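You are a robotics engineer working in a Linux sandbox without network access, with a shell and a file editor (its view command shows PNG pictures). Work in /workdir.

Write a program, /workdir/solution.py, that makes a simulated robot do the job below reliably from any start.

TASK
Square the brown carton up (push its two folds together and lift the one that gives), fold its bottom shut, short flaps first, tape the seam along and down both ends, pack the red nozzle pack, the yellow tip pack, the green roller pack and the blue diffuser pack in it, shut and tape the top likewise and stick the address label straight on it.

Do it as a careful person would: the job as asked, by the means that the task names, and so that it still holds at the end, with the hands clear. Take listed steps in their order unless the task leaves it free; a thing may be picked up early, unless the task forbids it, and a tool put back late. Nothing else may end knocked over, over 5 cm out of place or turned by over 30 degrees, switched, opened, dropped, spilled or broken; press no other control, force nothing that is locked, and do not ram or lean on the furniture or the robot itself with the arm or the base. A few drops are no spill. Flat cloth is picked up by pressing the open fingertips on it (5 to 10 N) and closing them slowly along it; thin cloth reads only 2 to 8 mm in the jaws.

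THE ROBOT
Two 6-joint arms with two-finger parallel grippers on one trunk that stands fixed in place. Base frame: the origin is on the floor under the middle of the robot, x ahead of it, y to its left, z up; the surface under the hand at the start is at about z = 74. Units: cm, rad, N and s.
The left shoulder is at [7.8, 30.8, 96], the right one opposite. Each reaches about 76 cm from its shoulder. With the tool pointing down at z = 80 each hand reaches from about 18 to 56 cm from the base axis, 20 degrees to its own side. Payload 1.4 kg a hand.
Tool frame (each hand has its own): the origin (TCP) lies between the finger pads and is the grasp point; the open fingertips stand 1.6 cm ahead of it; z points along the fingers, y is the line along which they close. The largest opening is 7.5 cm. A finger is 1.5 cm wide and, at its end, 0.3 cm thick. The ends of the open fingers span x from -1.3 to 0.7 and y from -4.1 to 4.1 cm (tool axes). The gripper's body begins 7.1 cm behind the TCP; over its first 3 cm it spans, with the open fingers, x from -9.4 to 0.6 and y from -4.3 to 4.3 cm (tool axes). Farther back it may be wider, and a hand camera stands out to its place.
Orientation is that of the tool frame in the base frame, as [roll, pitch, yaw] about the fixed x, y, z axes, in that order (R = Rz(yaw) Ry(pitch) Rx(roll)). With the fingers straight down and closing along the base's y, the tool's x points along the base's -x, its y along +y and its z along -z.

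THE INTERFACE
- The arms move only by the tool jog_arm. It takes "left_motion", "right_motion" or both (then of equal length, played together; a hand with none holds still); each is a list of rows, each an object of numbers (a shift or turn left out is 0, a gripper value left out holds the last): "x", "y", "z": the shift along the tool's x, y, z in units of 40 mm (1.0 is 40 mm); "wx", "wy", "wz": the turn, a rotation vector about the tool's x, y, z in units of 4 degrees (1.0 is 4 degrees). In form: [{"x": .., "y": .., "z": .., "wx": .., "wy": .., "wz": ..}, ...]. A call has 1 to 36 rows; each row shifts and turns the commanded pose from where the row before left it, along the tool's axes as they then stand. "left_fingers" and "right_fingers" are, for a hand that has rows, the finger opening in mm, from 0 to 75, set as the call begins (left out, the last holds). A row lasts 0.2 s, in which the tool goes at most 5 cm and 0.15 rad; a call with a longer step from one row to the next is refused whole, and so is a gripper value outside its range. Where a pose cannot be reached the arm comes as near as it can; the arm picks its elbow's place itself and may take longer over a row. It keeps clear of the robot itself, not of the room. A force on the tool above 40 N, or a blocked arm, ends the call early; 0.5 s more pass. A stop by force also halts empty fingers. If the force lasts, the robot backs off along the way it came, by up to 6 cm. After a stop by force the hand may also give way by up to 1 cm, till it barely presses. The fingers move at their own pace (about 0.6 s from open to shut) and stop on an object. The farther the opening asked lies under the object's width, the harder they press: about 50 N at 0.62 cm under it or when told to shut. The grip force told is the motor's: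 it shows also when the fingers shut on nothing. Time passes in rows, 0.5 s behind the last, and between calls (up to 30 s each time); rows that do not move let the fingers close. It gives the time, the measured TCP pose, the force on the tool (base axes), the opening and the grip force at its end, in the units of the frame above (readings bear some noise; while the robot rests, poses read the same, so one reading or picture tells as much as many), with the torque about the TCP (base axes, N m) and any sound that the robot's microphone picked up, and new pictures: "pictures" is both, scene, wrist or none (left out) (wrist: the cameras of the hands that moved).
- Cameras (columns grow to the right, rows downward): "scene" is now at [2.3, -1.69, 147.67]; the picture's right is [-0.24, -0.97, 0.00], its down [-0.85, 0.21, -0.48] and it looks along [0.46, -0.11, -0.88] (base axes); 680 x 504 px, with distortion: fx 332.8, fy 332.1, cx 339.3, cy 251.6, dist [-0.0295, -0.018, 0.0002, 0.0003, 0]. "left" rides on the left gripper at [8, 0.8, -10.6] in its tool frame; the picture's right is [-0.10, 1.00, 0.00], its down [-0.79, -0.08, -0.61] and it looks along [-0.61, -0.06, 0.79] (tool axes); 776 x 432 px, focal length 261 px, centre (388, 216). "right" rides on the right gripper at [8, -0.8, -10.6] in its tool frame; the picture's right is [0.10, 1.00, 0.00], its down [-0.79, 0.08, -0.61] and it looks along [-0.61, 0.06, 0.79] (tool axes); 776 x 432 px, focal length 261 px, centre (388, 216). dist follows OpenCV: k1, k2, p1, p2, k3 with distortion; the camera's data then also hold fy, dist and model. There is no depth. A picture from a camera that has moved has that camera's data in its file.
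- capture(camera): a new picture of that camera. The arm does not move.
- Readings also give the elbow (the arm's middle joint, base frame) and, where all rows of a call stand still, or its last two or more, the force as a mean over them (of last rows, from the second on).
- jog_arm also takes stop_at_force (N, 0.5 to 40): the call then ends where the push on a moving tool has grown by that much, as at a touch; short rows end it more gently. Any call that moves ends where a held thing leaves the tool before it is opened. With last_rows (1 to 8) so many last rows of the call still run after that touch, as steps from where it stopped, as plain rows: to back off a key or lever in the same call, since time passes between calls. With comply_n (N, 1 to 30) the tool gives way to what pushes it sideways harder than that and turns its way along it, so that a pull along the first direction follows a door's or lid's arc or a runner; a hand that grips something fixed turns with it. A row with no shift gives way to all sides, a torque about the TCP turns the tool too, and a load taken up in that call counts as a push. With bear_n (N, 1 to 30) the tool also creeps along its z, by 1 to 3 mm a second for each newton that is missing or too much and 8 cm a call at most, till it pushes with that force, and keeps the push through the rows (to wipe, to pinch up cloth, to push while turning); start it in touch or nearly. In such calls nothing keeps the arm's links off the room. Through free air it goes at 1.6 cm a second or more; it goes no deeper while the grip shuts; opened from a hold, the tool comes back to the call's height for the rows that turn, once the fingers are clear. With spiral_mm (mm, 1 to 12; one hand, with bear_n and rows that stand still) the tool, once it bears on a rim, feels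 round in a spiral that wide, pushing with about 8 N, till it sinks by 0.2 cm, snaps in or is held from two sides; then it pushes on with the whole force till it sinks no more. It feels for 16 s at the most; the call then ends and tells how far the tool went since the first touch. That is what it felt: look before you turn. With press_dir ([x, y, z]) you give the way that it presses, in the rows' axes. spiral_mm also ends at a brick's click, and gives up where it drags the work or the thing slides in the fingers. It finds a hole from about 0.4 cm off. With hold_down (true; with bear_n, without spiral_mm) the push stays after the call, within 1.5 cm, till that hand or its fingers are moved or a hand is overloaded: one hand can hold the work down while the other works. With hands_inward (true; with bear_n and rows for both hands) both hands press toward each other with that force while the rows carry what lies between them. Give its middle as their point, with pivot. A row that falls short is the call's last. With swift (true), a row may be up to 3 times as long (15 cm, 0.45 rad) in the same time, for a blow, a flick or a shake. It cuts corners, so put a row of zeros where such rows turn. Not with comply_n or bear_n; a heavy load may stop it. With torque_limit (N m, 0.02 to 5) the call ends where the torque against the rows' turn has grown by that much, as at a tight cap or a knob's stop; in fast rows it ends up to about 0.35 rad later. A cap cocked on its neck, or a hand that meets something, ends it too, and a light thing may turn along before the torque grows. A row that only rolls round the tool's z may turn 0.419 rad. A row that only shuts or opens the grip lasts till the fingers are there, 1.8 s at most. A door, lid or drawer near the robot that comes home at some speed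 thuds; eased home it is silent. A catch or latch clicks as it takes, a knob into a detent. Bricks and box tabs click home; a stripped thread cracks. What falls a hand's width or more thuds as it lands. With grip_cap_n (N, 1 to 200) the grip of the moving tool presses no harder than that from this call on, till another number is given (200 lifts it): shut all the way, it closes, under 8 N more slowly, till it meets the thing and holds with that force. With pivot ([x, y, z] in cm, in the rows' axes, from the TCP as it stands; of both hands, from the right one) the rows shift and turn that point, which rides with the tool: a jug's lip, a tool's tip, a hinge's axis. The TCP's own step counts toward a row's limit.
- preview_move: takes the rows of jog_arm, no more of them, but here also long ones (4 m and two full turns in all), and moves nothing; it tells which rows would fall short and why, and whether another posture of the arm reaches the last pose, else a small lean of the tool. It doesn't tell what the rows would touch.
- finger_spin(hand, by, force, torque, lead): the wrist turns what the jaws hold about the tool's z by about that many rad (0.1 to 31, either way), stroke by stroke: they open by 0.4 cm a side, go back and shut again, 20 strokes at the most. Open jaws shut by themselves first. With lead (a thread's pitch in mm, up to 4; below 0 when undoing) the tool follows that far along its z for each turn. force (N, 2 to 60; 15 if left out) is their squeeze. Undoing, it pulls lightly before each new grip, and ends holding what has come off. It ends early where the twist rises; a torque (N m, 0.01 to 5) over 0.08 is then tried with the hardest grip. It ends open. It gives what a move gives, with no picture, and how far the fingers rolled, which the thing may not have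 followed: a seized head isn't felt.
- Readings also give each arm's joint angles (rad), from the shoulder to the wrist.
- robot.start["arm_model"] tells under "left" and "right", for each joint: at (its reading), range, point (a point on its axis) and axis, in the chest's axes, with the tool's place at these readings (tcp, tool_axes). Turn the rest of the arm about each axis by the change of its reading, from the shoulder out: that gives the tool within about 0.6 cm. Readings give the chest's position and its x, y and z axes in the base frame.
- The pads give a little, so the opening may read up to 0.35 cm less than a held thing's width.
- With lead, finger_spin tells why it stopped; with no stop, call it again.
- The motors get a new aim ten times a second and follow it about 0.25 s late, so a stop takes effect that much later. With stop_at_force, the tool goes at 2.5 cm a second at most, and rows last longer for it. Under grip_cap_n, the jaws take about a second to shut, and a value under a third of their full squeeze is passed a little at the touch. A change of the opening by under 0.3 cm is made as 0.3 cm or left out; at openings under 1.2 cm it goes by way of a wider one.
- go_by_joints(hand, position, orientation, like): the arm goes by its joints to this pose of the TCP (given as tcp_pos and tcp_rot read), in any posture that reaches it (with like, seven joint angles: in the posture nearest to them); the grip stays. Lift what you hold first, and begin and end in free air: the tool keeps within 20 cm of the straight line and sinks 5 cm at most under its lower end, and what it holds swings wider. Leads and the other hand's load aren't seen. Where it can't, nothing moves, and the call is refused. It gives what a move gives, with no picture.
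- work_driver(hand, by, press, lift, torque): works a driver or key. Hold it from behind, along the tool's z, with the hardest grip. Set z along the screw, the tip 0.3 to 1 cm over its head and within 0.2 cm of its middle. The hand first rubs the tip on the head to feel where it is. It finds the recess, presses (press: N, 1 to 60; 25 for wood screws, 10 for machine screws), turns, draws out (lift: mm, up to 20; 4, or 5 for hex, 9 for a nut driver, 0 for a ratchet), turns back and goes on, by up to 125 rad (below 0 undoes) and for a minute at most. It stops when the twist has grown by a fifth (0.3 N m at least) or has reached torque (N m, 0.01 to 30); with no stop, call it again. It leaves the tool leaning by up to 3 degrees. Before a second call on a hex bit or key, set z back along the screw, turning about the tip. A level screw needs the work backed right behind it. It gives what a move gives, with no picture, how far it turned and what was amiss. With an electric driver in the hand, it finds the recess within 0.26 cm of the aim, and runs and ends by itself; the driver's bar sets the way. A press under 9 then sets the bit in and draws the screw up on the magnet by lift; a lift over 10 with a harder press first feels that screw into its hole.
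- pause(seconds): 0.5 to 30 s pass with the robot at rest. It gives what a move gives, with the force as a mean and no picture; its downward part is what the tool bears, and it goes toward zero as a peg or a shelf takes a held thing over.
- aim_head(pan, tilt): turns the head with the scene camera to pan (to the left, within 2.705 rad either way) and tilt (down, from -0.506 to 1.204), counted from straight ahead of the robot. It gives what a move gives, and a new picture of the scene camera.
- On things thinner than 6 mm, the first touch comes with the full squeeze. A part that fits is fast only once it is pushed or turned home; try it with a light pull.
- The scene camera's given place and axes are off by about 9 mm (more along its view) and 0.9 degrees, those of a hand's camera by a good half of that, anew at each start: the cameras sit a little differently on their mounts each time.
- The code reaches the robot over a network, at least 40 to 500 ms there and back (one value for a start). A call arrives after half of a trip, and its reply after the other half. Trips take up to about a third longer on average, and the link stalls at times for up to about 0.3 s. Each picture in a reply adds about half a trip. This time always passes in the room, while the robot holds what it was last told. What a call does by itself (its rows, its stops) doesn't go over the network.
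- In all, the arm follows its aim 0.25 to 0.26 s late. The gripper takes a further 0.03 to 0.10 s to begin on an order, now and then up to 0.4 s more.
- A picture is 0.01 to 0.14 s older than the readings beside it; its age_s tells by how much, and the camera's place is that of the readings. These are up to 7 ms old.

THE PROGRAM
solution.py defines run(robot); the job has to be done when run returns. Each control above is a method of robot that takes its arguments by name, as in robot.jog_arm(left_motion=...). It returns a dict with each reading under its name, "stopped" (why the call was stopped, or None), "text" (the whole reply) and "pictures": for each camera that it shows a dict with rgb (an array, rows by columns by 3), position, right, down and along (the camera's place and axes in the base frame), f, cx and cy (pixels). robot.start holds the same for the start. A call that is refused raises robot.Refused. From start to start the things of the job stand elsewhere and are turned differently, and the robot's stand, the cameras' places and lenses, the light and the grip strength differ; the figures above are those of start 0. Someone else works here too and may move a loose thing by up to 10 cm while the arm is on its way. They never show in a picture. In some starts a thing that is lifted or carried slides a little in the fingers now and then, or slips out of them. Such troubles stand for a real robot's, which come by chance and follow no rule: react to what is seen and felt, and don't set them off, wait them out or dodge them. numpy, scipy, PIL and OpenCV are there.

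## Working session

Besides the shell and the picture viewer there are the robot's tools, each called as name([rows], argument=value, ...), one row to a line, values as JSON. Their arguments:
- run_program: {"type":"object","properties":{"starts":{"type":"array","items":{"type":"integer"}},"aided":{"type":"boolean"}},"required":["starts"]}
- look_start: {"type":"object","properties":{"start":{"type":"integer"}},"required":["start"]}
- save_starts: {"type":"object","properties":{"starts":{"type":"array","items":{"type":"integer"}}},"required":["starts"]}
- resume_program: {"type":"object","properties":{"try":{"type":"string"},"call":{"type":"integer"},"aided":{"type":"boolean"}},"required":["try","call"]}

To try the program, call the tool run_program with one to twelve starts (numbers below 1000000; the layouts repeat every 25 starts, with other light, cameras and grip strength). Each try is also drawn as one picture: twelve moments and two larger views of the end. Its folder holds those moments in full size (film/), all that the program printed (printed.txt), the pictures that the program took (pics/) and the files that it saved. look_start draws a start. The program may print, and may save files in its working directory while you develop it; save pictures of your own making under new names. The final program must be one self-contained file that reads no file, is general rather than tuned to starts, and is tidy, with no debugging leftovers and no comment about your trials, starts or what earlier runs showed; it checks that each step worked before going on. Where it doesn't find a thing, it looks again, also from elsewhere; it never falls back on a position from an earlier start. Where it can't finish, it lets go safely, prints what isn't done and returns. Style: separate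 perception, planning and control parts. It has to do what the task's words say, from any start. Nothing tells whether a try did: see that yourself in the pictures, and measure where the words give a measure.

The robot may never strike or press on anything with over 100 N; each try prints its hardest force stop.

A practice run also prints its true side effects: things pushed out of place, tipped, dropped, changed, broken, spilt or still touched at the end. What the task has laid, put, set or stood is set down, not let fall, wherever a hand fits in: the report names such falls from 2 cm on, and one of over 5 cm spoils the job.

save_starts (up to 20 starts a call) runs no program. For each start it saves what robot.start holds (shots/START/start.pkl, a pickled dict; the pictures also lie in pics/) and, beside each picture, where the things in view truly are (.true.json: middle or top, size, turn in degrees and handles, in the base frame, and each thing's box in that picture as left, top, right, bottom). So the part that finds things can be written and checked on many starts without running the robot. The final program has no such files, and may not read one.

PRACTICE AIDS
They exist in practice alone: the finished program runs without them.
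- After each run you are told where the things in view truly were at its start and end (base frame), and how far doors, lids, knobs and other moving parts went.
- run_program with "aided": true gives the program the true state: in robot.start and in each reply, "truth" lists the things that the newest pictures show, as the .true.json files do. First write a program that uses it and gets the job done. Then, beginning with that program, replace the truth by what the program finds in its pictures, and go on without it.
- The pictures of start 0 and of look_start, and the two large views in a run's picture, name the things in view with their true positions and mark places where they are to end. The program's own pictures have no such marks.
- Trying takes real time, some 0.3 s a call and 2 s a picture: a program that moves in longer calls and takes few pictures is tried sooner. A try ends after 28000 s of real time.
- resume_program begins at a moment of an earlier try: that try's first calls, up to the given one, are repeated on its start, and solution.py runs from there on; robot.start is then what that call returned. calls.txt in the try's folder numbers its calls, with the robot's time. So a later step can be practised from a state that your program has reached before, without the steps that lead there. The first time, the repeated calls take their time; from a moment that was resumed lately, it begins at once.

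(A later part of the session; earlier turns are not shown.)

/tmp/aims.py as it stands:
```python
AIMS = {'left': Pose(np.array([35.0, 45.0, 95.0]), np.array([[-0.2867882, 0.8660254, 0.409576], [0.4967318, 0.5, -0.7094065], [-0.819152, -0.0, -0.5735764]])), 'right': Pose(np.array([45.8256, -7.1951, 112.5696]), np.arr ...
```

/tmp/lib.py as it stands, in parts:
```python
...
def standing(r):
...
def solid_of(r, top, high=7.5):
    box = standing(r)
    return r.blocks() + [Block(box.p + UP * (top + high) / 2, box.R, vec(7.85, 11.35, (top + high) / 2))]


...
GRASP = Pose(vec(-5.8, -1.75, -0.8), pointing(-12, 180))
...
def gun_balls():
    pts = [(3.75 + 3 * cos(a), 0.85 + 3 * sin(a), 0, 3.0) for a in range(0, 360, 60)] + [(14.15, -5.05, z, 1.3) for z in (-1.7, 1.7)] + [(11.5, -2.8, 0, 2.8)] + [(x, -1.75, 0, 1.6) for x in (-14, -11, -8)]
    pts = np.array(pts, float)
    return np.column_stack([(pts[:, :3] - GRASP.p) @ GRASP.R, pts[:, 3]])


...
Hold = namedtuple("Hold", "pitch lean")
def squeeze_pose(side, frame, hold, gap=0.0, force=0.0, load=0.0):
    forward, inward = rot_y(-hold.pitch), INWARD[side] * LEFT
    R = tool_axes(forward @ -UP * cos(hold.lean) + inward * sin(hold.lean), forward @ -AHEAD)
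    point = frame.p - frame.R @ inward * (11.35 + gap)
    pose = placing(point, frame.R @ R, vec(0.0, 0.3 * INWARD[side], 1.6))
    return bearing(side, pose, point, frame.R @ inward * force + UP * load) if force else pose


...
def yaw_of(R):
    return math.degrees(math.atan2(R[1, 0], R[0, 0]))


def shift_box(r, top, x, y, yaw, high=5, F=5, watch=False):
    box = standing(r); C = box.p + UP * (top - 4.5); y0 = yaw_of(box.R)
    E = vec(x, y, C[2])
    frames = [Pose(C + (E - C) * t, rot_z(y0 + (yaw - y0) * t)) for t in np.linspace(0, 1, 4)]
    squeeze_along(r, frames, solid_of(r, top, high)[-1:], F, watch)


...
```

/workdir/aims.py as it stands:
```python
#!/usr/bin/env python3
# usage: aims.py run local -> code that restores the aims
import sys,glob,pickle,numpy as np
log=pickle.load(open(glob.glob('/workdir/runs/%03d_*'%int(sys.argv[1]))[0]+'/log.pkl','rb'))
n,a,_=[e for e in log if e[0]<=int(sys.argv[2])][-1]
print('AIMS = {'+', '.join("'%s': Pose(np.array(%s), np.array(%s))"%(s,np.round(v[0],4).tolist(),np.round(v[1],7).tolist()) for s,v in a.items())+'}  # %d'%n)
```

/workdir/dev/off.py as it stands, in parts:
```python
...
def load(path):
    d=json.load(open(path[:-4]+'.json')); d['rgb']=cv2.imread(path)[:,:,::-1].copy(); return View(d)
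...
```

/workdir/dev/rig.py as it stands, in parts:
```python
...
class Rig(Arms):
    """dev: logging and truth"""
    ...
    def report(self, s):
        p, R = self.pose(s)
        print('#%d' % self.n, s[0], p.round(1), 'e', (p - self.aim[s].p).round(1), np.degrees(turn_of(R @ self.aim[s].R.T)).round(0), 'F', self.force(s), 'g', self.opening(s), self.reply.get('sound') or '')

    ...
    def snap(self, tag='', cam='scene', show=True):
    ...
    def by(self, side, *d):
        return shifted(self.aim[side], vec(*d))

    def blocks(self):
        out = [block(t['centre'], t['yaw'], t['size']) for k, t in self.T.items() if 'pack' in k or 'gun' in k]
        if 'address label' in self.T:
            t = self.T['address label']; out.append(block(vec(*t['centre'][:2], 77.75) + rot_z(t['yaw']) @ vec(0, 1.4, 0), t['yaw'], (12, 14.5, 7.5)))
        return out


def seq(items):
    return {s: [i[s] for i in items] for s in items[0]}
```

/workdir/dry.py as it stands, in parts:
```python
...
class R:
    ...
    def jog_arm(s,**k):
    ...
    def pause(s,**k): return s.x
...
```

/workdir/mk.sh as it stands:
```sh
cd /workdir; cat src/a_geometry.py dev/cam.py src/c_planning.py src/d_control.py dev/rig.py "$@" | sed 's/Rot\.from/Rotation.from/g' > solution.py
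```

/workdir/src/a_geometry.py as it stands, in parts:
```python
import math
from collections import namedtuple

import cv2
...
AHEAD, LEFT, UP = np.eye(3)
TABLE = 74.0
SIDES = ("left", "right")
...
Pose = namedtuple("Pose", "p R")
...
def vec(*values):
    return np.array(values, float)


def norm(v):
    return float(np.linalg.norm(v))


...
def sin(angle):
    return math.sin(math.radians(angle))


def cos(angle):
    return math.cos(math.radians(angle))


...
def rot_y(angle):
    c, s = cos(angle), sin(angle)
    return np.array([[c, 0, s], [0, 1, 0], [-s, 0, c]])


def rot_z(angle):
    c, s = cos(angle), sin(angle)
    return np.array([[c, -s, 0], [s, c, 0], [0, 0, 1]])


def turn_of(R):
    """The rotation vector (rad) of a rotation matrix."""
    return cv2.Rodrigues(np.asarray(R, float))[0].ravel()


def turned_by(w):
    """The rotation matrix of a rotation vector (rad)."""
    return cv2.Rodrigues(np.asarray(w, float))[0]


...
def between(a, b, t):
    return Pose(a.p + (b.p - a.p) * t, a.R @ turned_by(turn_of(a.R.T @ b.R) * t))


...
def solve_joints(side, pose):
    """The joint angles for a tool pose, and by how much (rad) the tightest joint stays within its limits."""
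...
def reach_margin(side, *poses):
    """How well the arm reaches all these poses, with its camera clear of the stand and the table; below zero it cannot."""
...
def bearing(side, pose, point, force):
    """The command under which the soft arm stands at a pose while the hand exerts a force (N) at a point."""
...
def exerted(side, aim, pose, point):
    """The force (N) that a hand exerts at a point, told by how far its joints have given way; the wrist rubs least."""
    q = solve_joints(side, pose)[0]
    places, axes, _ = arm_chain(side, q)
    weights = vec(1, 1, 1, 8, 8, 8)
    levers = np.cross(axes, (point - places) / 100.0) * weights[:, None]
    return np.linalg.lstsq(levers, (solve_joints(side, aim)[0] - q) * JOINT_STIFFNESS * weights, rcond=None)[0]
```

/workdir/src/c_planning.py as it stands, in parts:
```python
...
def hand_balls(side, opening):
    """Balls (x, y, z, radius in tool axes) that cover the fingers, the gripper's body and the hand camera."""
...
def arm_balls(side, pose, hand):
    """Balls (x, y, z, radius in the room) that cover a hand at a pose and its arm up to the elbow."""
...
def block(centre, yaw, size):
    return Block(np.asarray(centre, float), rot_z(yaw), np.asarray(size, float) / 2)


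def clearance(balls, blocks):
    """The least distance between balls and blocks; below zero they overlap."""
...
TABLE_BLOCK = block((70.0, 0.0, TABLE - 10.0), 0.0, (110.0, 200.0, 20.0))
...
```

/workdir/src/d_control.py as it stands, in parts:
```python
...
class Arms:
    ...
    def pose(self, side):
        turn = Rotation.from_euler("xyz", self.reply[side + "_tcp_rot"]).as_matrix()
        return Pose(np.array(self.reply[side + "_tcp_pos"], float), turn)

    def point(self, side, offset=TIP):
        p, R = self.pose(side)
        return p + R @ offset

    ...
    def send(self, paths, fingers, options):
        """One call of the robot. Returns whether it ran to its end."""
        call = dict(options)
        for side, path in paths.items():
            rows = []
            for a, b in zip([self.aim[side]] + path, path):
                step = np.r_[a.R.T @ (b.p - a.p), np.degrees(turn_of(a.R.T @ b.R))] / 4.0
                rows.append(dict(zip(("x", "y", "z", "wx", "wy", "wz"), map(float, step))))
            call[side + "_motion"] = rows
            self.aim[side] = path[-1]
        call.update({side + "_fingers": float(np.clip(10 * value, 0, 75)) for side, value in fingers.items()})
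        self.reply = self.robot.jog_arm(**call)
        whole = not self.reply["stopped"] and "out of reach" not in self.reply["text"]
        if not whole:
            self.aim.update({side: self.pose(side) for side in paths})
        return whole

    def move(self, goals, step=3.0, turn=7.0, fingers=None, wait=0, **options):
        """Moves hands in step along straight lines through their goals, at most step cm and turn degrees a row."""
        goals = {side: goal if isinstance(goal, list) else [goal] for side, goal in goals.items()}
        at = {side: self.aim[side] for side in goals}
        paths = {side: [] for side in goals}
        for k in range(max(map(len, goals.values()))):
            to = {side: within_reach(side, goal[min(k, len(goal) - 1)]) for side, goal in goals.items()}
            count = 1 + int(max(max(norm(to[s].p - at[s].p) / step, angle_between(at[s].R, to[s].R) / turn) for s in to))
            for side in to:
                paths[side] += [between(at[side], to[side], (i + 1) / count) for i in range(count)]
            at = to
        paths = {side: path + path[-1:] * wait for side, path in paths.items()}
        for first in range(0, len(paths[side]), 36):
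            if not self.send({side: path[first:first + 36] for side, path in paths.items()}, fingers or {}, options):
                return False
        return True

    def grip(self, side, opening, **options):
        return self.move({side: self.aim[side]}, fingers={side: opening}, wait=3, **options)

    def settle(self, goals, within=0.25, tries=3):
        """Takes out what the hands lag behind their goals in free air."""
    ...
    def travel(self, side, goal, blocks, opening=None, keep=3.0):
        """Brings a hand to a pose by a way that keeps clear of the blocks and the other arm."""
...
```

View /workdir/v/m.png

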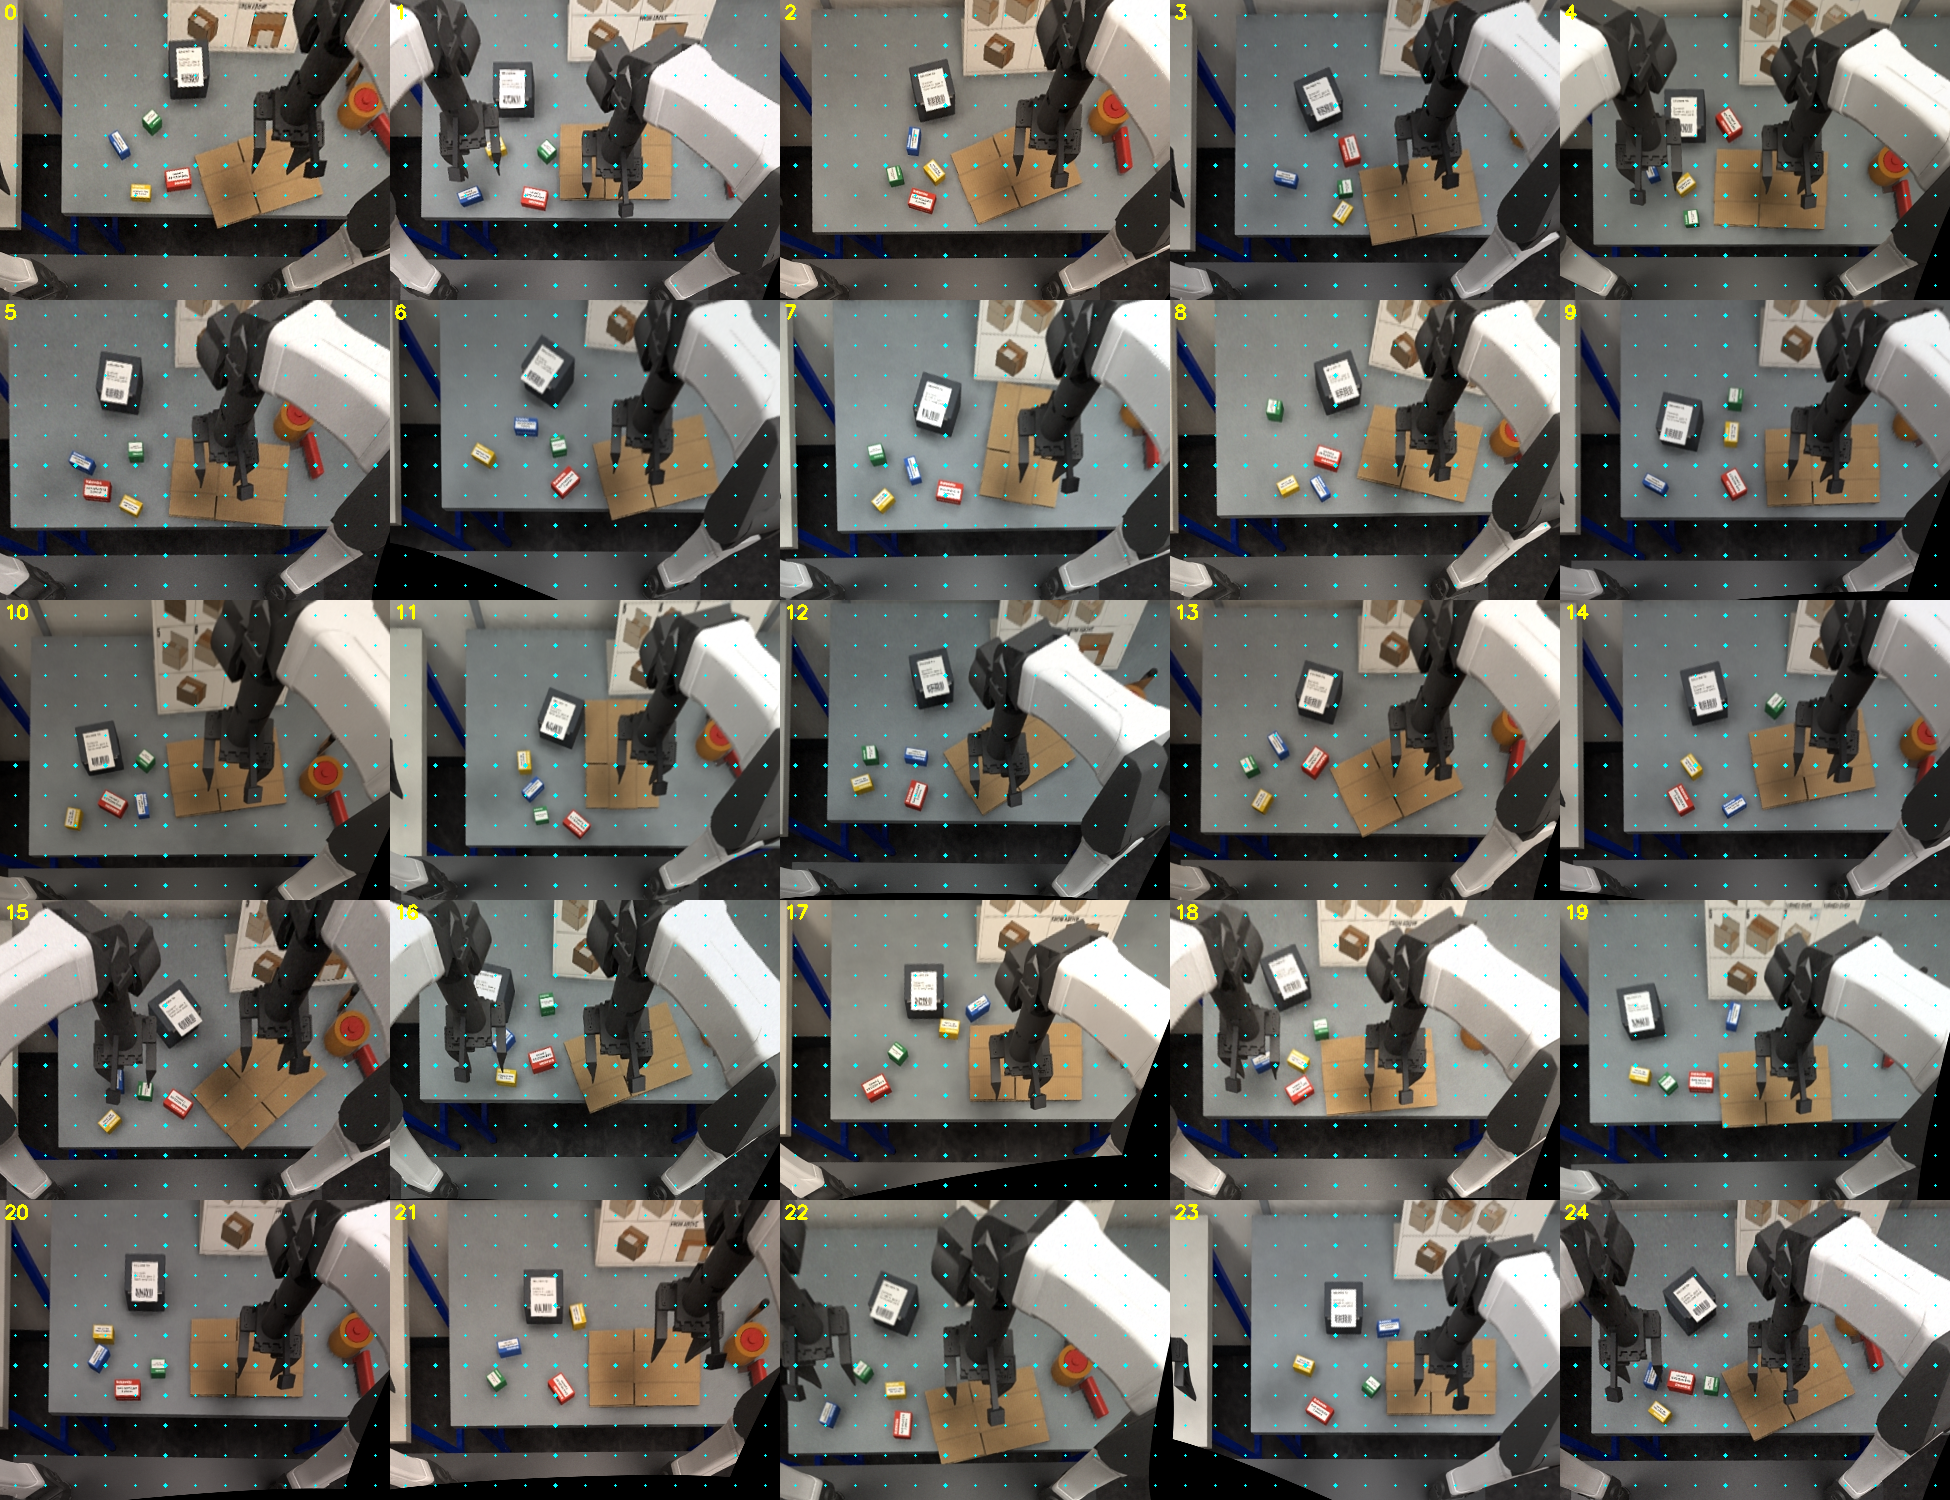

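```bash
cd /workdir && cat > dev/s_roll2.py <<'E'


def carton_line(r, tag):
    out = [r.n, tag]
    for k in ('brown carton', 'left wall', 'right wall', 'back wall'):
        if k in r.fresh: out += [k[0], r.T[k]['centre']]
    c = r.T['brown carton']
    print(*out, c['yaw'], c['tilt'], 'th', r.T['left wall']['now'], *[x for s in SIDES for x in (r.point(s).round(1), exerted(s, r.aim[s], r.pose(s), r.point(s)).round(1))], r.reply.get('heard') or '')


def roll_frames(start, end, ahead, turn):
    """start, end: poses of the point between the fingers; ahead: how far the far face lies ahead of it."""
    high = start.p[2] - TABLE
    y0, y1 = yaw_of(start.R), yaw_of(end.R)
    corner = lambda a: vec(ahead * cos(a) - high * sin(a), 0, -ahead * sin(a) - high * cos(a))
    edge = vec(*end.p[:2], TABLE) + end.R @ vec(-high, 0, 0)
    landed = lambda a: edge - end.R @ corner(a)
    frames = [start]
    for t in np.linspace(0, 1, 7):
        p = start.p + (landed(turn) - start.p) * t
        frames.append(Pose(vec(p[0], p[1], TABLE + 1.5 - corner(turn * t)[2]), rot_z(y0 + (y1 - y0) * t) @ rot_y(turn * t)))
    return frames + [Pose(landed(a) - UP * d, end.R @ rot_y(turn)) for a, d in ((turn, 0), (45 + turn / 2, 0.3), (90, 0.3))]


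def plan_roll(start, end, ahead, blocks, F):
    for turn in (90, 85, 80, 75, 70, 65):
        frames = roll_frames(start, end, ahead, turn); holds = {}
        for s in SIDES:
            best = []; hand = hand_balls(s, 0)
            for lean in (35, 45, 55):
                for pitch in range(50, 95, 5):
                    h = Hold(pitch, lean)
                    poses = [squeeze_pose(s, f, h, 0, F) for f in frames[::3]] + [squeeze_pose(s, f, h, 2.5) for f in (frames[0], frames[-1])]
                    m = reach_margin(s, *poses)
                    if m < 0: continue
                    room = min(clearance(arm_balls(s, p, hand), blocks + [TABLE_BLOCK]) for p in poses)
                    best.append((round(min(m, 0.15, (room - 1.0) / 10), 3) - 0.0005 * abs(lean - 45), round(m, 2), round(float(room), 1), h))
            holds[s] = max(best) if best else (-1,)
        if min(h[0] for h in holds.values()) > 0.03: break
    print(turn, holds)
    return frames, {s: holds[s][-1] for s in SIDES}


def roll(r, start, end, ahead, solid, F=8):
    frames, H = plan_roll(start, end, ahead, r.blocks(), F)
    at = lambda f, gap, force=0: {s: squeeze_pose(s, f, H[s], gap, force, 0.5) for s in SIDES}
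    for s in SIDES: r.travel(s, at(frames[0], 2.5)[s], solid + r.blocks(), 0.0, keep=2.0)
    r.settle(at(frames[0], 2.5))
    r.move(seq([at(frames[0], 0), at(frames[0], -0.4, F)]), step=1, turn=3); r.snap(show=False); carton_line(r, 'grip')
    for k in (1, 4, 7):
        r.move(seq([at(f, -0.4, F) for f in frames[max(k - 2, 1):k + 1]]), step=1.2, turn=3.5); r.snap(show=False); carton_line(r, k)
    r.move(seq([at(f, -0.4, F) for f in frames[8:]]), step=0.8, turn=3); r.snap(show=False); carton_line(r, 'down')
    r.move(seq([at(frames[-1], 0), at(frames[-1], 2.5)]), step=1, turn=3); r.snap(show=False); carton_line(r, 'free')


def put_gun(r, P, R, solid):
    held = lambda z: bearing('right', Pose(P + UP * z, R), P + R @ GRASP.R.T @ vec(8, 1, 0), UP * 5.0)
    r.travel('right', held(8), solid)
    r.move({'right': held(2)}, step=1.5); r.report('right')
    r.move({'right': [held(0), Pose(P - UP * 0.3, R)]}, step=0.5); r.report('right')
    r.grip('right', 7.5); r.load['right'] = np.zeros((0, 4))
    r.move({'right': r.by('right', 0, 0, 8)}, step=2); r.snap(show=False); print(r.T['red tape gun'], r.reply.get('heard'))
E
(./aims.py 65 38; cat <<'E'
def run(robot):
    r = Rig(robot); r.aim.update(AIMS); r.load['right'] = gun_balls(); top = 17.85
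    r.pause(0.5); r.snap(show=False)
    Rg = rot_z(15); P = vec(56.8, -42.5, 76.9) + Rg @ GRASP.p
    put_gun(r, P, rot_z(22) @ Rg @ GRASP.R, solid_of(r, top, 0))
    shift_box(r, top, 42, -3, 0, high=0, F=6)
    box = standing(r) if 'dry' not in r.reply else Pose(vec(42, -3, 74), np.eye(3))
    roll(r, Pose(box.p + UP * 11.5, box.R), Pose(vec(44, -3, 81.85), np.eye(3)), 7.85, [block(box.p + UP * 9, yaw_of(box.R), (15.7, 22.7, 18))])
    roll(r, Pose(vec(44, -3, 81.85), np.eye(3)), Pose(vec(44, -3, 80.35), np.eye(3)), 6.35, [block((41.4, -3, 81.85), 0, (17.85, 22.7, 15.7))])
E
) > dev/e26.py; cat dev/s_fold.py dev/s_clamp.py dev/s_tape.py dev/s_roll2.py > /tmp/lib.py; ./mk.sh /tmp/lib.py dev/e26.py; tail -3 runs/065_start5/calls.txt; time ./dry.py 5 65 38 2>&1 | tail -30 | cut -c1-200
```

```text
249 436.6 s jog_arm
250 439.4 s jog_arm
251 439.4 s capture
#5 r [ 50.  -44.5  76. ] e [-3.8  1.  -4.7] [ 3.  4. -1.] F [ 0.3  1.2 -0.7] g 2.18 
#6 r [ 47.5 -44.4  71.3] e [-4.1  1.3 -4.5] [ 3.  4. -1.] F [ 0.3  1.2 -0.7] g 2.18 
{'name': 'red tape gun', 'centre': [29.3, -12.9, 113.9], 'size': [30.7, 12.5, 5.8], 'yaw': 29.0, 'tilt': 97, 'foot_top_z': [98.0, 129.9], 'handles': [[26.8, -12.5, 123.1]]} snap
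left (0.198, np.float64(0.39), 3.6, Hold(pitch=10, lean=40))
right (np.float64(-0.256), 0.15, -1.5, Hold(pitch=60, lean=24))
!! unreachable #15 right 0 1 -0.04 [-0.02  1.32  0.24  1.39  0.52 -1.18]
19 shifted [41.9, -15.1, 86.6] 86.6 86.6 56.0 90 th 91.5 bB=90 fB=90 lB=90 rB=90 [42.  11.8 87. ] [-0.2  0.2  0.1] [ 39.4 -16.8  84.7] [-0.9 -0.7 -1.9]
65 {'left': (0.15, np.float64(0.51), 7.0, Hold(pitch=50, lean=45)), 'right': (np.float64(-0.101), np.float64(0.14), 0.0, Hold(pitch=75, lean=55))}
26 grip b [41.9, -15.1, 86.6] l [36.9, -2.3, 86.6] b [50.3, -2.2, 86.6] -34.0 90 th 91.5 [41.   5.6 87.2] [ 0.2 -0.7 -0.8] [ 37.8 -11.1  83.8] [ -0.9   2.2 -11.9] snap
28 1 b [41.9, -15.1, 86.6] l [36.9, -2.3, 86.6] b [50.3, -2.2, 86.6] -34.0 90 th 91.5 [41.   5.6 88.7] [ 0.2 -0.7 -0.8] [ 37.9 -11.2  85.3] [ -0.8   2.  -11.6] snap
30 4 b [41.9, -15.1, 86.6] l [36.9, -2.3, 86.6] b [50.3, -2.2, 86.6] -34.0 90 th 91.5 [40.1  5.8 90.9] [-0.2  0.1 -0.2] [ 37.2 -11.3  88.3] [ -8.4 -17.    0.2] snap
32 7 b [41.9, -15.1, 86.6] l [36.9, -2.3, 86.6] b [50.3, -2.2, 86.6] -34.0 90 th 91.5 [39.3  5.9 88.8] [-0.3  0.1  0. ] [ 36.4 -11.3  86.6] [ -5.9 -20.    5.7] snap
34 down b [41.9, -15.1, 86.6] l [36.9, -2.3, 86.6] b [50.3, -2.2, 86.6] -34.0 90 th 91.5 [43.6  5.6 82.9] [-0.3  0.1  0.1] [ 40.3 -10.8  80.5] [ -6.9 -19.9   5.4] snap
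36 free b [41.9, -15.1, 86.6] l [36.9, -2.3, 86.6] b [50.3, -2.2, 86.6] -34.0 90 th 91.5 [43.9 11.2 81.2] [-0.2  0.2  0.2] [ 40.9 -15.9  78.6] [ -5.5 -17.2   8.9] snap
65 {'left': (0.15, np.float64(0.28), 4.8, Hold(pitch=50, lean=45)), 'right': (np.float64(-0.037), np.float64(0.03), 0.7, Hold(pitch=60, lean=55))}
43 grip b [41.9, -15.1, 86.6] l [36.9, -2.3, 86.6] b [50.3, -2.2, 86.6] -34.0 90 th 91.5 [43.   5.4 83.5] [ 0.2 -0.7 -0.8] [ 39.6 -10.8  80.3] [-6.2 -7.2 -7.8] snap
45 1 b [41.9, -15.1, 86.6] l [36.9, -2.3, 86.6] b [50.3, -2.2, 86.6] -34.0 90 th 91.5 [42.9  5.4 85. ] [ 0.2 -0.6 -0.8] [ 39.7 -10.9  81.8] [-6.2 -7.4 -7.4] snap
47 4 b [41.9, -15.1, 86.6] l [36.9, -2.3, 86.6] b [50.3, -2.2, 86.6] -34.0 90 th 91.5 [41.6  5.7 87.1] [-0.2  0.1 -0.2] [ 38.6 -11.1  84.4] [ -8.4 -19.6   3.1] snap
49 7 b [41.9, -15.1, 86.6] l [36.9, -2.3, 86.6] b [50.3, -2.2, 86.6] -34.0 90 th 91.5 [40.2  5.9 85.9] [-0.3  0.1  0. ] [ 37.4 -11.1  83.7] [ -4.1 -19.1   6.8] snap
51 down b [41.9, -15.1, 86.6] l [36.9, -2.3, 86.6] b [50.3, -2.2, 86.6] -34.0 90 th 91.5 [43.6  5.6 81.4] [-0.3  0.2  0.1] [ 40.4 -10.7  79. ] [ -5.  -18.9   6.7] snap
53 free b [41.9, -15.1, 86.6] l [36.9, -2.3, 86.6] b [50.3, -2.2, 86.6] -34.0 90 th 91.5 [43.9 11.2 79.7] [-0.2  0.2  0.2] [ 40.7 -15.9  77.1] [ -2.8 -16.7   9.5] snap
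real	0m1.751s
user	0m1.867s
sys	0m0.056s
```

resume_program(try="065_start5", call=250, aided=true)

```text
start 5: the program crashed; ended at 450 s after 4 calls; force stops 0; side effects: pk gun is still touched; picture: runs/066_start5/film.png
truly, at the start (base frame, cm): brown carton middle [43.0, -13.4, 74.2], turned -96.0 degrees; red nozzle pack middle [39.0, 21.1, 75.5], turned -96.0 degrees; brown carton inside top [38.5, -13.0, 81.8], turned -96.0 degrees; yellow tip pack middle [34.0, 10.4, 75.4], turned -117.0 degrees; green roller pack middle [51.1, 8.7, 75.6], turned 92.0 degrees; blue diffuser pack middle [47.7, 25.8, 75.5], turned -115.0 degrees; address label middle [67.2, 13.6, 81.5], turned -99.0 degrees; brown carton left bottom flap middle [34.9, -9.1, 74.8], turned to 0.0 degrees (shut 90.0, open 0.0); brown carton front bottom flap middle [34.1, -12.5, 74.2], turned to 0.0 degrees (shut 90.0, open 0.0); brown carton left wall middle [43.3, -9.9, 74.8], turned to 2.0 degrees (shut 90.0, open 0.0); brown carton back bottom flap middle [32.7, -27.5, 75.1], turned to 0.0 degrees (shut 90.0, open 0.0); brown carton back wall middle [41.5, -28.3, 75.1], turned to 178.0 degrees (shut 90.0, open 0.0); brown carton left top flap middle [51.8, -10.7, 74.8], turned to 0.0 degrees (shut 90.0, open 0.0); brown carton front top flap middle [51.8, -14.3, 74.2], turned to 0.0 degrees (shut 90.0, open 0.0); brown carton back top flap middle [50.4, -29.2, 75.1], turned to 0.0 degrees (shut 90.0, open 0.0); red tape gun middle [56.8, -42.5, 76.9], turned 15.0 degrees
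truly, at the end (base frame, cm): brown carton middle [41.9, -15.1, 86.6], turned -34.0 degrees; brown carton inside top [46.3, -8.7, 91.1], turned -34.0 degrees; yellow tip pack middle [56.4, 34.1, 75.4], turned -1.0 degrees; address label middle [67.2, 13.6, 81.5], turned -99.0 degrees; brown carton back bottom flap middle [48.1, -5.3, 91.7], turned to 90.3 degrees (shut 90.0, open 0.0); red tape gun middle [56.4, -37.0, 87.2], turned 42.0 degrees; brown carton left bottom flap middle [40.1, -4.4, 91.3], turned to 90.0 degrees (shut 90.0, open 0.0); brown carton back wall middle [50.3, -2.2, 86.6], turned to 88.5 degrees (shut 90.0, open 0.0); brown carton front bottom flap middle [44.1, -11.9, 91.7], turned to 90.2 degrees (shut 90.0, open 0.0); brown carton left wall middle [36.9, -2.3, 86.6], turned to 91.5 degrees (shut 90.0, open 0.0); brown carton back top flap middle [50.2, -2.2, 77.8], turned to 1.3 degrees (shut 90.0, open 0.0); brown carton left top flap middle [36.9, -2.3, 78.2], turned to -0.0 degrees (shut 90.0, open 0.0); brown carton front top flap middle [41.9, -15.1, 77.8], turned to -0.1 degrees (shut 90.0, open 0.0); label feeder middle [69.8, 13.2, 77.7], turned -99.0 degrees; carton leaflet middle [88.4, -24.9, 87.3], turned -90.0 degrees
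truly, parts that move: brown carton left bottom flap turns from 90 (shut) to 0 (open) degrees: 0 at the start, 0 to 90 on the way, 90 at the end; brown carton front bottom flap turns from 90 (shut) to 0 (open) degrees: 0 at the start, 0 to 90.3 on the way, 90.2 at the end; brown carton left wall turns from 90 (shut) to 0 (open) degrees: 2 at the start, 2 to 91.6 on the way, 91.5 at the end; brown carton back bottom flap turns from 90 (shut) to 0 (open) degrees: 0 at the start, 0 to 90.3 on the way, 90.3 at the end; brown carton back wall turns from 90 (shut) to 0 (open) degrees: 178 at the start, 88.5 to 178 on the way, 88.5 at the end; brown carton left top flap turns from 90 (shut) to 0 (open) degrees: 0 at the start, 0 to 0 on the way, -0 at the end; brown carton front top flap turns from 90 (shut) to 0 (open) degrees: 0 at the start, -0.9 to 0.9 on the way, -0.1 at the end; brown carton back top flap turns from 90 (shut) to 0 (open) degrees: 0 at the start, -0.2 to 2.1 on the way, 1.3 at the end
#4 NOT WHOLE None ['right hand out of reach, approached as far as the arm can: row 4 (row 4: joint 6 at its end (1 is at the shoulder); short by 0.8 cm and 0.052 rad)']
Traceback (most recent call last):
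  File "solution.py", line 812, in run
    put_gun(r, P, rot_z(22) @ Rg @ GRASP.R, solid_of(r, top, 0))
    ~~~~~~~^^^^^^^^^^^^^^^^^^^^^^^^^^^^^^^^^^^^^^^^^^^^^^^^^^^^^
  File "solution.py", line 802, in put_gun
    r.travel('right', held(8), solid)
    ~~~~~~~~^^^^^^^^^^^^^^^^^^^^^^^^^
  File "solution.py", line 407, in travel
    raise Trouble(f"the {side} hand was stopped on its way")
<run_path>.Trouble: the right hand was stopped on its way
```

```bash
cd /workdir && cat > /tmp/a.py <<'E'
import pickle,glob,numpy as np
exec(open('src/a_geometry.py').read()); exec(open('src/c_planning.py').read())
np.set_printoptions(precision=2,suppress=True,linewidth=200)
for run,lo in (('065',30),('066',0)):
  for n,a,x in pickle.load(open('runs/%s_start5/log.pkl'%run,'rb')):
    if n<lo: continue
    s='right'
    P=Pose(np.array(x[s+'_tcp_pos']),Rotation.from_euler('xyz',x[s+'_tcp_rot']).as_matrix()); A=Pose(*a[s])
    q=solve_joints(s,P)[0]; qa=solve_joints(s,A)[0]
    print(run,n,A.p-P.p,np.degrees(turn_of(A.R@P.R.T)),np.degrees(q).round(0),np.degrees(qa-q).round(1),[l for l in x['text'].split('\n') if 'reach' in l or 'command' in l])
E
python3 /tmp/a.py
```

```text
065 31 [0.07 0.43 3.82] [ 5.21 -5.11 -0.12] [ 56. -18. 137. -19.  96. -16.] [ 0.8 -1.6 -0.9 -4.8  1.1 -1.3] []
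065 33 [0.03 0.44 3.87] [ 5.94 -4.08 -0.09] [ 67. -16. 135. -18. 106. -14.] [ 0.7 -1.6 -1.  -4.8  1.  -1.4] []
065 35 [0. 0. 0.] [0. 0. 0.] [ 72. -16. 126. -10. 111. -13.] [0. 0. 0. 0. 0. 0.] ['right hand out of reach, approached as far as the arm can: row 4 (row 4: the arm would meet the other arm; short by 1.0 cm and 0.0 rad)']
065 37 [-0.01  0.01  0.04] [ 0.13 -0.01 -0.05] [ 72. -16. 126. -10. 111. -13.] [ 0.  -0.   0.  -0.1  0.1  0. ] []
065 38 [0.17 0.53 1.42] [-2.62 -4.06  1.  ] [ 23. -45. 120.  20.  60.  -2.] [ 2.5  1.8 -3.6  1.3  1.9 -4.5] []
066 3 [ 0.14 -1.52  1.42] [-2.82 -1.17  0.83] [-22.  32.  87.  45.  70. 106.] [-1.2 -0.4 -2.9  2.1  1.5 -2.7] []
066 4 [0. 0. 0.] [0. 0. 0.] [-25.  41.  83.  47.  73. 117.] [0. 0. 0. 0. 0. 0.] ['right hand out of reach, approached as far as the arm can: row 4 (row 4: joint 6 at its end (1 is at the shoulder); short by 0.8 cm and 0.052 rad)']
```

```bash
cd /workdir && python3 - <<'E'
s=open('src/d_control.py').read()
old=s[s.index("        call = dict(options)"):s.index("    def move(self")]
new='''        call = dict(options)
        ways = {side: [self.aim[side]] + path for side, path in paths.items()}
        for side, way in ways.items():
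            steps = [np.r_[a.R.T @ (b.p - a.p), np.degrees(turn_of(a.R.T @ b.R))] / 4.0 for a, b in zip(way, way[1:])]
            call[side + "_motion"] = [dict(zip(("x", "y", "z", "wx", "wy", "wz"), map(float, step))) for step in steps]
        call.update({side + "_fingers": float(np.clip(10 * value, 0, 75)) for side, value in fingers.items()})
        self.reply = self.robot.jog_arm(**call)
        short = re.search(r"out of reach.*?row (\\d+).*?short by ([\\d.]+) cm and ([\\d.]+) rad", self.reply["text"])
        for side, way in ways.items():
            if self.reply["stopped"]:
                self.aim[side] = self.pose(side)
            elif short:
                a, b = way[int(short[1]) - 1], way[int(short[1])]
                missing = (float(short[2]) + 20 * float(short[3])) / (norm(b.p - a.p) + 20 * norm(turn_of(a.R.T @ b.R)) + 1e-6)
                self.aim[side] = between(b, a, min(missing, 1.0))
            else:
                self.aim[side] = way[-1]
        return not self.reply["stopped"] and not short

'''
open('src/d_control.py','w').write(s.replace(old,new))
s=open('src/a_geometry.py').read().replace("import math\n","import math\nimport re\n"); open('src/a_geometry.py','w').write(s)
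import pickle,numpy as np
exec(open('src/a_geometry.py').read())
L={n:(a,x) for n,a,x in pickle.load(open('runs/065_start5/log.pkl','rb'))}
M=Pose(*L[35][0]['right']); A=Pose(*L[38][0]['right'])
C=Pose(M.p+vec(0.03,0.44,3.87),turned_by(np.radians([5.94,-4.08,-0.09]))@M.R)
R=C.R@M.R.T; N=Pose(C.p+R@(A.p-M.p),R@A.R)
s=open('dev/e26.py').read().replace("def run(robot):","AIMS['right'] = Pose(np.array(%s), np.array(%s))\ndef run(robot):"%(N.p.tolist(),N.R.tolist()))
open('dev/e26.py','w').write(s)
E
grep -h "out of reach" runs/*/printed.txt | cut -c1-330 | sort | uniq | tail -12; ./mk.sh /tmp/lib.py dev/e26.py; ./dry.py 5 65 38 2>&1 | grep -E '!!|rror|Trouble'
```

```text
#3 NOT WHOLE None ["left hand out of reach, approached as far as the arm can: row 35 (row 35: the arm would meet the robot's body; short by 0.5 cm and 0.035 rad)"]
#35 NOT WHOLE None ['right hand out of reach, approached as far as the arm can: row 4 (row 4: the arm would meet the other arm; short by 1.0 cm and 0.0 rad)']
#37 NOT WHOLE None ['right hand out of reach, approached as far as the arm can: row 12 (row 12: the arm is stretched; short by 2.1 cm and 0.035 rad)']
#4 NOT WHOLE None ['right hand out of reach, approached as far as the arm can: row 4 (row 4: joint 6 at its end (1 is at the shoulder); short by 0.8 cm and 0.052 rad)']
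#62 NOT WHOLE None ['left hand out of reach, approached as far as the arm can: row 11 (row 11: the arm would meet the other arm; short by 3.1 cm and 0.035 rad)']
#63 NOT WHOLE None ['left hand out of reach, approached as far as the arm can: row 12 (row 12: the arm would meet the other arm; short by 2.5 cm and 0.017 rad)']
#98 NOT WHOLE None ['right hand out of reach, approached as far as the arm can: row 3 (row 3: the arm would meet the other arm; short by 0.7 cm and 0.0 rad)']
Trouble: no free way for the right hand
```

```bash
cd /workdir && sed -i "s/if 'pack' in k or 'gun' in k\]/if 'pack' in k or ('gun' in k and t['centre'][2] < 79 and not len(self.load['right']))]/" dev/rig.py && ./mk.sh /tmp/lib.py dev/e26.py; ./dry.py 5 65 38 2>&1 | grep -E '!!|rror|Trouble|Hold'
```

```text
left (0.2, 0.35, 5.6, Hold(pitch=30, lean=40))
right (np.float64(0.07499999999999998), np.float64(0.22), 1.9, Hold(pitch=70, lean=24))
90 {'left': (0.15, np.float64(0.25), 4.5, Hold(pitch=70, lean=45)), 'right': (0.15, np.float64(0.23), 4.5, Hold(pitch=70, lean=45))}
90 {'left': (np.float64(0.107), np.float64(0.11), 2.8, Hold(pitch=60, lean=45)), 'right': (np.float64(0.062000000000000006), np.float64(0.07), 2.5, Hold(pitch=65, lean=35))}
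```

resume_program(try="065_start5", call=250, aided=true)

```text
start 5: the program ran to its end; ended at 533 s after 48 calls; force stops 0; side effects: none; picture: runs/067_start5/film.png
truly, at the start (base frame, cm): brown carton middle [43.0, -13.4, 74.2], turned -96.0 degrees; red nozzle pack middle [39.0, 21.1, 75.5], turned -96.0 degrees; brown carton inside top [38.5, -13.0, 81.8], turned -96.0 degrees; yellow tip pack middle [34.0, 10.4, 75.4], turned -117.0 degrees; green roller pack middle [51.1, 8.7, 75.6], turned 92.0 degrees; blue diffuser pack middle [47.7, 25.8, 75.5], turned -115.0 degrees; address label middle [67.2, 13.6, 81.5], turned -99.0 degrees; brown carton left bottom flap middle [34.9, -9.1, 74.8], turned to 0.0 degrees (shut 90.0, open 0.0); brown carton front bottom flap middle [34.1, -12.5, 74.2], turned to 0.0 degrees (shut 90.0, open 0.0); brown carton left wall middle [43.3, -9.9, 74.8], turned to 2.0 degrees (shut 90.0, open 0.0); brown carton back bottom flap middle [32.7, -27.5, 75.1], turned to 0.0 degrees (shut 90.0, open 0.0); brown carton back wall middle [41.5, -28.3, 75.1], turned to 178.0 degrees (shut 90.0, open 0.0); brown carton left top flap middle [51.8, -10.7, 74.8], turned to 0.0 degrees (shut 90.0, open 0.0); brown carton front top flap middle [51.8, -14.3, 74.2], turned to 0.0 degrees (shut 90.0, open 0.0); brown carton back top flap middle [50.4, -29.2, 75.1], turned to 0.0 degrees (shut 90.0, open 0.0); red tape gun middle [56.8, -42.5, 76.9], turned 15.0 degrees
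truly, at the end (base frame, cm): brown carton middle [51.6, -3.4, 79.2], turned -90.0 degrees; yellow tip pack middle [56.4, 34.1, 75.4], turned -1.0 degrees; address label middle [67.2, 13.6, 81.5], turned -99.0 degrees; brown carton right wall middle [43.9, -14.4, 79.2], turned to 91.5 degrees (shut 90.0, open 0.0); brown carton left wall middle [43.9, 8.0, 79.2], turned to 91.5 degrees (shut 90.0, open 0.0); brown carton left top flap middle [43.9, 8.0, 87.7], turned to -0.0 degrees (shut 90.0, open 0.0); brown carton right top flap middle [43.9, -14.4, 87.7], turned to -0.0 degrees (shut 90.0, open 0.0); brown carton right bottom flap middle [44.0, -10.6, 74.5], turned to 89.8 degrees (shut 90.0, open 0.0); brown carton left bottom flap middle [43.8, 4.2, 74.5], turned to 89.8 degrees (shut 90.0, open 0.0); brown carton front bottom flap middle [47.8, -3.4, 74.2], turned to 90.1 degrees (shut 90.0, open 0.0); brown carton back bottom flap middle [40.0, -3.0, 74.2], turned to 90.1 degrees (shut 90.0, open 0.0); brown carton back wall middle [36.2, -3.0, 79.2], turned to 88.5 degrees (shut 90.0, open 0.0); brown carton front top flap middle [51.6, -3.4, 88.1], turned to -0.1 degrees (shut 90.0, open 0.0); brown carton back top flap middle [36.3, -3.0, 88.1], turned to 1.2 degrees (shut 90.0, open 0.0); red tape gun middle [54.8, -40.6, 76.9], turned 40.0 degrees; label feeder middle [69.8, 13.2, 77.7], turned -99.0 degrees
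truly, parts that move: brown carton left bottom flap turns from 90 (shut) to 0 (open) degrees: 0 at the start, 0 to 90 on the way, 89.8 at the end; brown carton front bottom flap turns from 90 (shut) to 0 (open) degrees: 0 at the start, 0 to 90.2 on the way, 90.1 at the end; brown carton left wall turns from 90 (shut) to 0 (open) degrees: 2 at the start, 2 to 91.5 on the way, 91.5 at the end; brown carton back bottom flap turns from 90 (shut) to 0 (open) degrees: 0 at the start, 0 to 90.3 on the way, 90.1 at the end; brown carton back wall turns from 90 (shut) to 0 (open) degrees: 178 at the start, 88.5 to 178 on the way, 88.5 at the end; brown carton left top flap turns from 90 (shut) to 0 (open) degrees: 0 at the start, 0 to 0 on the way, -0 at the end; brown carton front top flap turns from 90 (shut) to 0 (open) degrees: 0 at the start, -0.2 to 0 on the way, -0.1 at the end; brown carton back top flap turns from 90 (shut) to 0 (open) degrees: 0 at the start, 0 to 1.3 on the way, 1.2 at the end
ifted [33.9, -3.5, 86.6] 86.6 86.6 2.0 90 th 91.5 bB=90 fB=90 lB=90 rB=90 [42.3 11.6 87.2] [-1.   0.9  0.4] [ 42.  -18.1  87.1] [ 4.7  2.6 -2.8]
90 {'left': (0.15, np.float64(0.23), 5.5, Hold(pitch=65, lean=45)), 'right': (0.15, np.float64(0.23), 4.5, Hold(pitch=70, lean=45))}
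23 grip b [34.2, -4.1, 86.7] l [41.4, 7.6, 86.6] r [42.3, -14.8, 86.7] b [49.5, -3.1, 86.7] -88.0 90 th 91.5 [41.4  7.3 86.1] [ 2.8 -9.5 -1.8] [ 41.7 -14.7  85.5] [ 4.3 11.7 -0.6] 
25 1 b [34.0, -4.1, 87.8] l [41.2, 7.6, 87.5] r [42.2, -14.7, 87.9] b [49.4, -3.0, 87.6] -87.0 91 th 91.5 [41.2  7.3 87. ] [ 0.9 -7.5 -0.7] [ 41.7 -14.8  86.7] [ 3.3 11.  -0.5] 
27 4 b [38.3, -4.0, 95.1] l [43.1, 7.7, 89.8] r [44.1, -14.6, 89.4] b [48.9, -2.9, 84.1] -87.0 136 th 91.5 [42.4  7.5 89.5] [ 0.  -7.4 -0.2] [ 42.9 -14.6  89.1] [ 1.1  9.8 -0.7] 
29 7 b [44.9, -4.0, 90.5] l [44.9, 7.9, 83.7] b [44.8, -2.5, 75.2] -90.0 176 th 91.5 [43.8  7.6 84. ] [-1.2 -6.5  0.2] [ 43.6 -14.4  82.9] [0.3 8.2 1. ] 
31 down b [44.9, -3.4, 89.7] l [44.9, 8.1, 82.2] b [44.9, -2.7, 74.4] -90.0 179 th 91.5 [43.8  7.8 82.5] [-1.  -7.7 -0.7] [ 43.7 -14.2  82.5] [ 0.2  9.9 -2.2] 
33 free b [44.9, -3.3, 89.5] l [45.0, 8.1, 81.9] b [44.9, -2.9, 74.2] -90.0 180 th 91.5 [44.1 11.1 81.6] [-0.7 -0.2 -0.6] [ 43.6 -17.4  81.4] [ 0.1  0.8 -0.2] 
90 {'left': (np.float64(0.107), np.float64(0.11), 2.8, Hold(pitch=60, lean=45)), 'right': (np.float64(0.062000000000000006), np.float64(0.07), 2.5, Hold(pitch=65, lean=35))}
38 grip b [45.2, -3.4, 89.6] l [45.1, 8.0, 81.9] b [45.2, -3.0, 74.2] -90.0 180 th 91.5 [44.   7.7 82.4] [ 2.1 -8.9 -1.7] [ 43.8 -14.3  81.9] [ 5.8 11.2 -3.4] 
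40 1 b [45.2, -3.1, 90.8] l [44.9, 8.0, 82.7] b [45.1, -3.2, 75.4] -89.0 178 th 91.5 [43.9  7.7 83.3] [ 0.1 -6.7  0.1] [ 43.9 -14.2  83.5] [ 4.8 10.9 -2.8] 
42 4 b [50.1, -3.3, 89.9] l [44.2, 7.9, 84.6] r [45.0, -14.4, 84.4] b [39.2, -3.2, 79.1] -88.0 135 th 91.5 [43.7  7.7 85.7] [-0.4 -6.6  0.3] [ 44.1 -14.4  85.6] [ 0.4  8.7 -0.9] 
44 7 b [51.6, -3.4, 80.7] l [43.9, 7.9, 81.3] r [43.9, -14.4, 79.7] b [36.2, -3.0, 80.3] -90.0 92 th 91.5 [43.8  7.6 82.6] [-0.6 -6.8 -0.3] [ 43.8 -14.4  81.4] [-0.6  7.6  1.4] 
46 down b [51.5, -3.4, 79.5] l [43.8, 8.0, 79.7] r [43.9, -14.4, 79.2] b [36.2, -3.1, 79.5] -90.0 90 th 91.5 [43.8  7.7 81.1] [-0.3 -7.7 -1.1] [ 43.8 -14.4  80.9] [-0.7  9.4 -1.6] 
48 free b [51.6, -3.4, 79.2] l [43.9, 8.0, 79.2] r [43.9, -14.4, 79.2] b [36.2, -3.0, 79.2] -90.0 90 th 91.5 [44.2 11.  80.2] [-0.3 -0.6 -0.9] [ 43.7 -17.5  79.7] [-0.   0.3  0.2]
```

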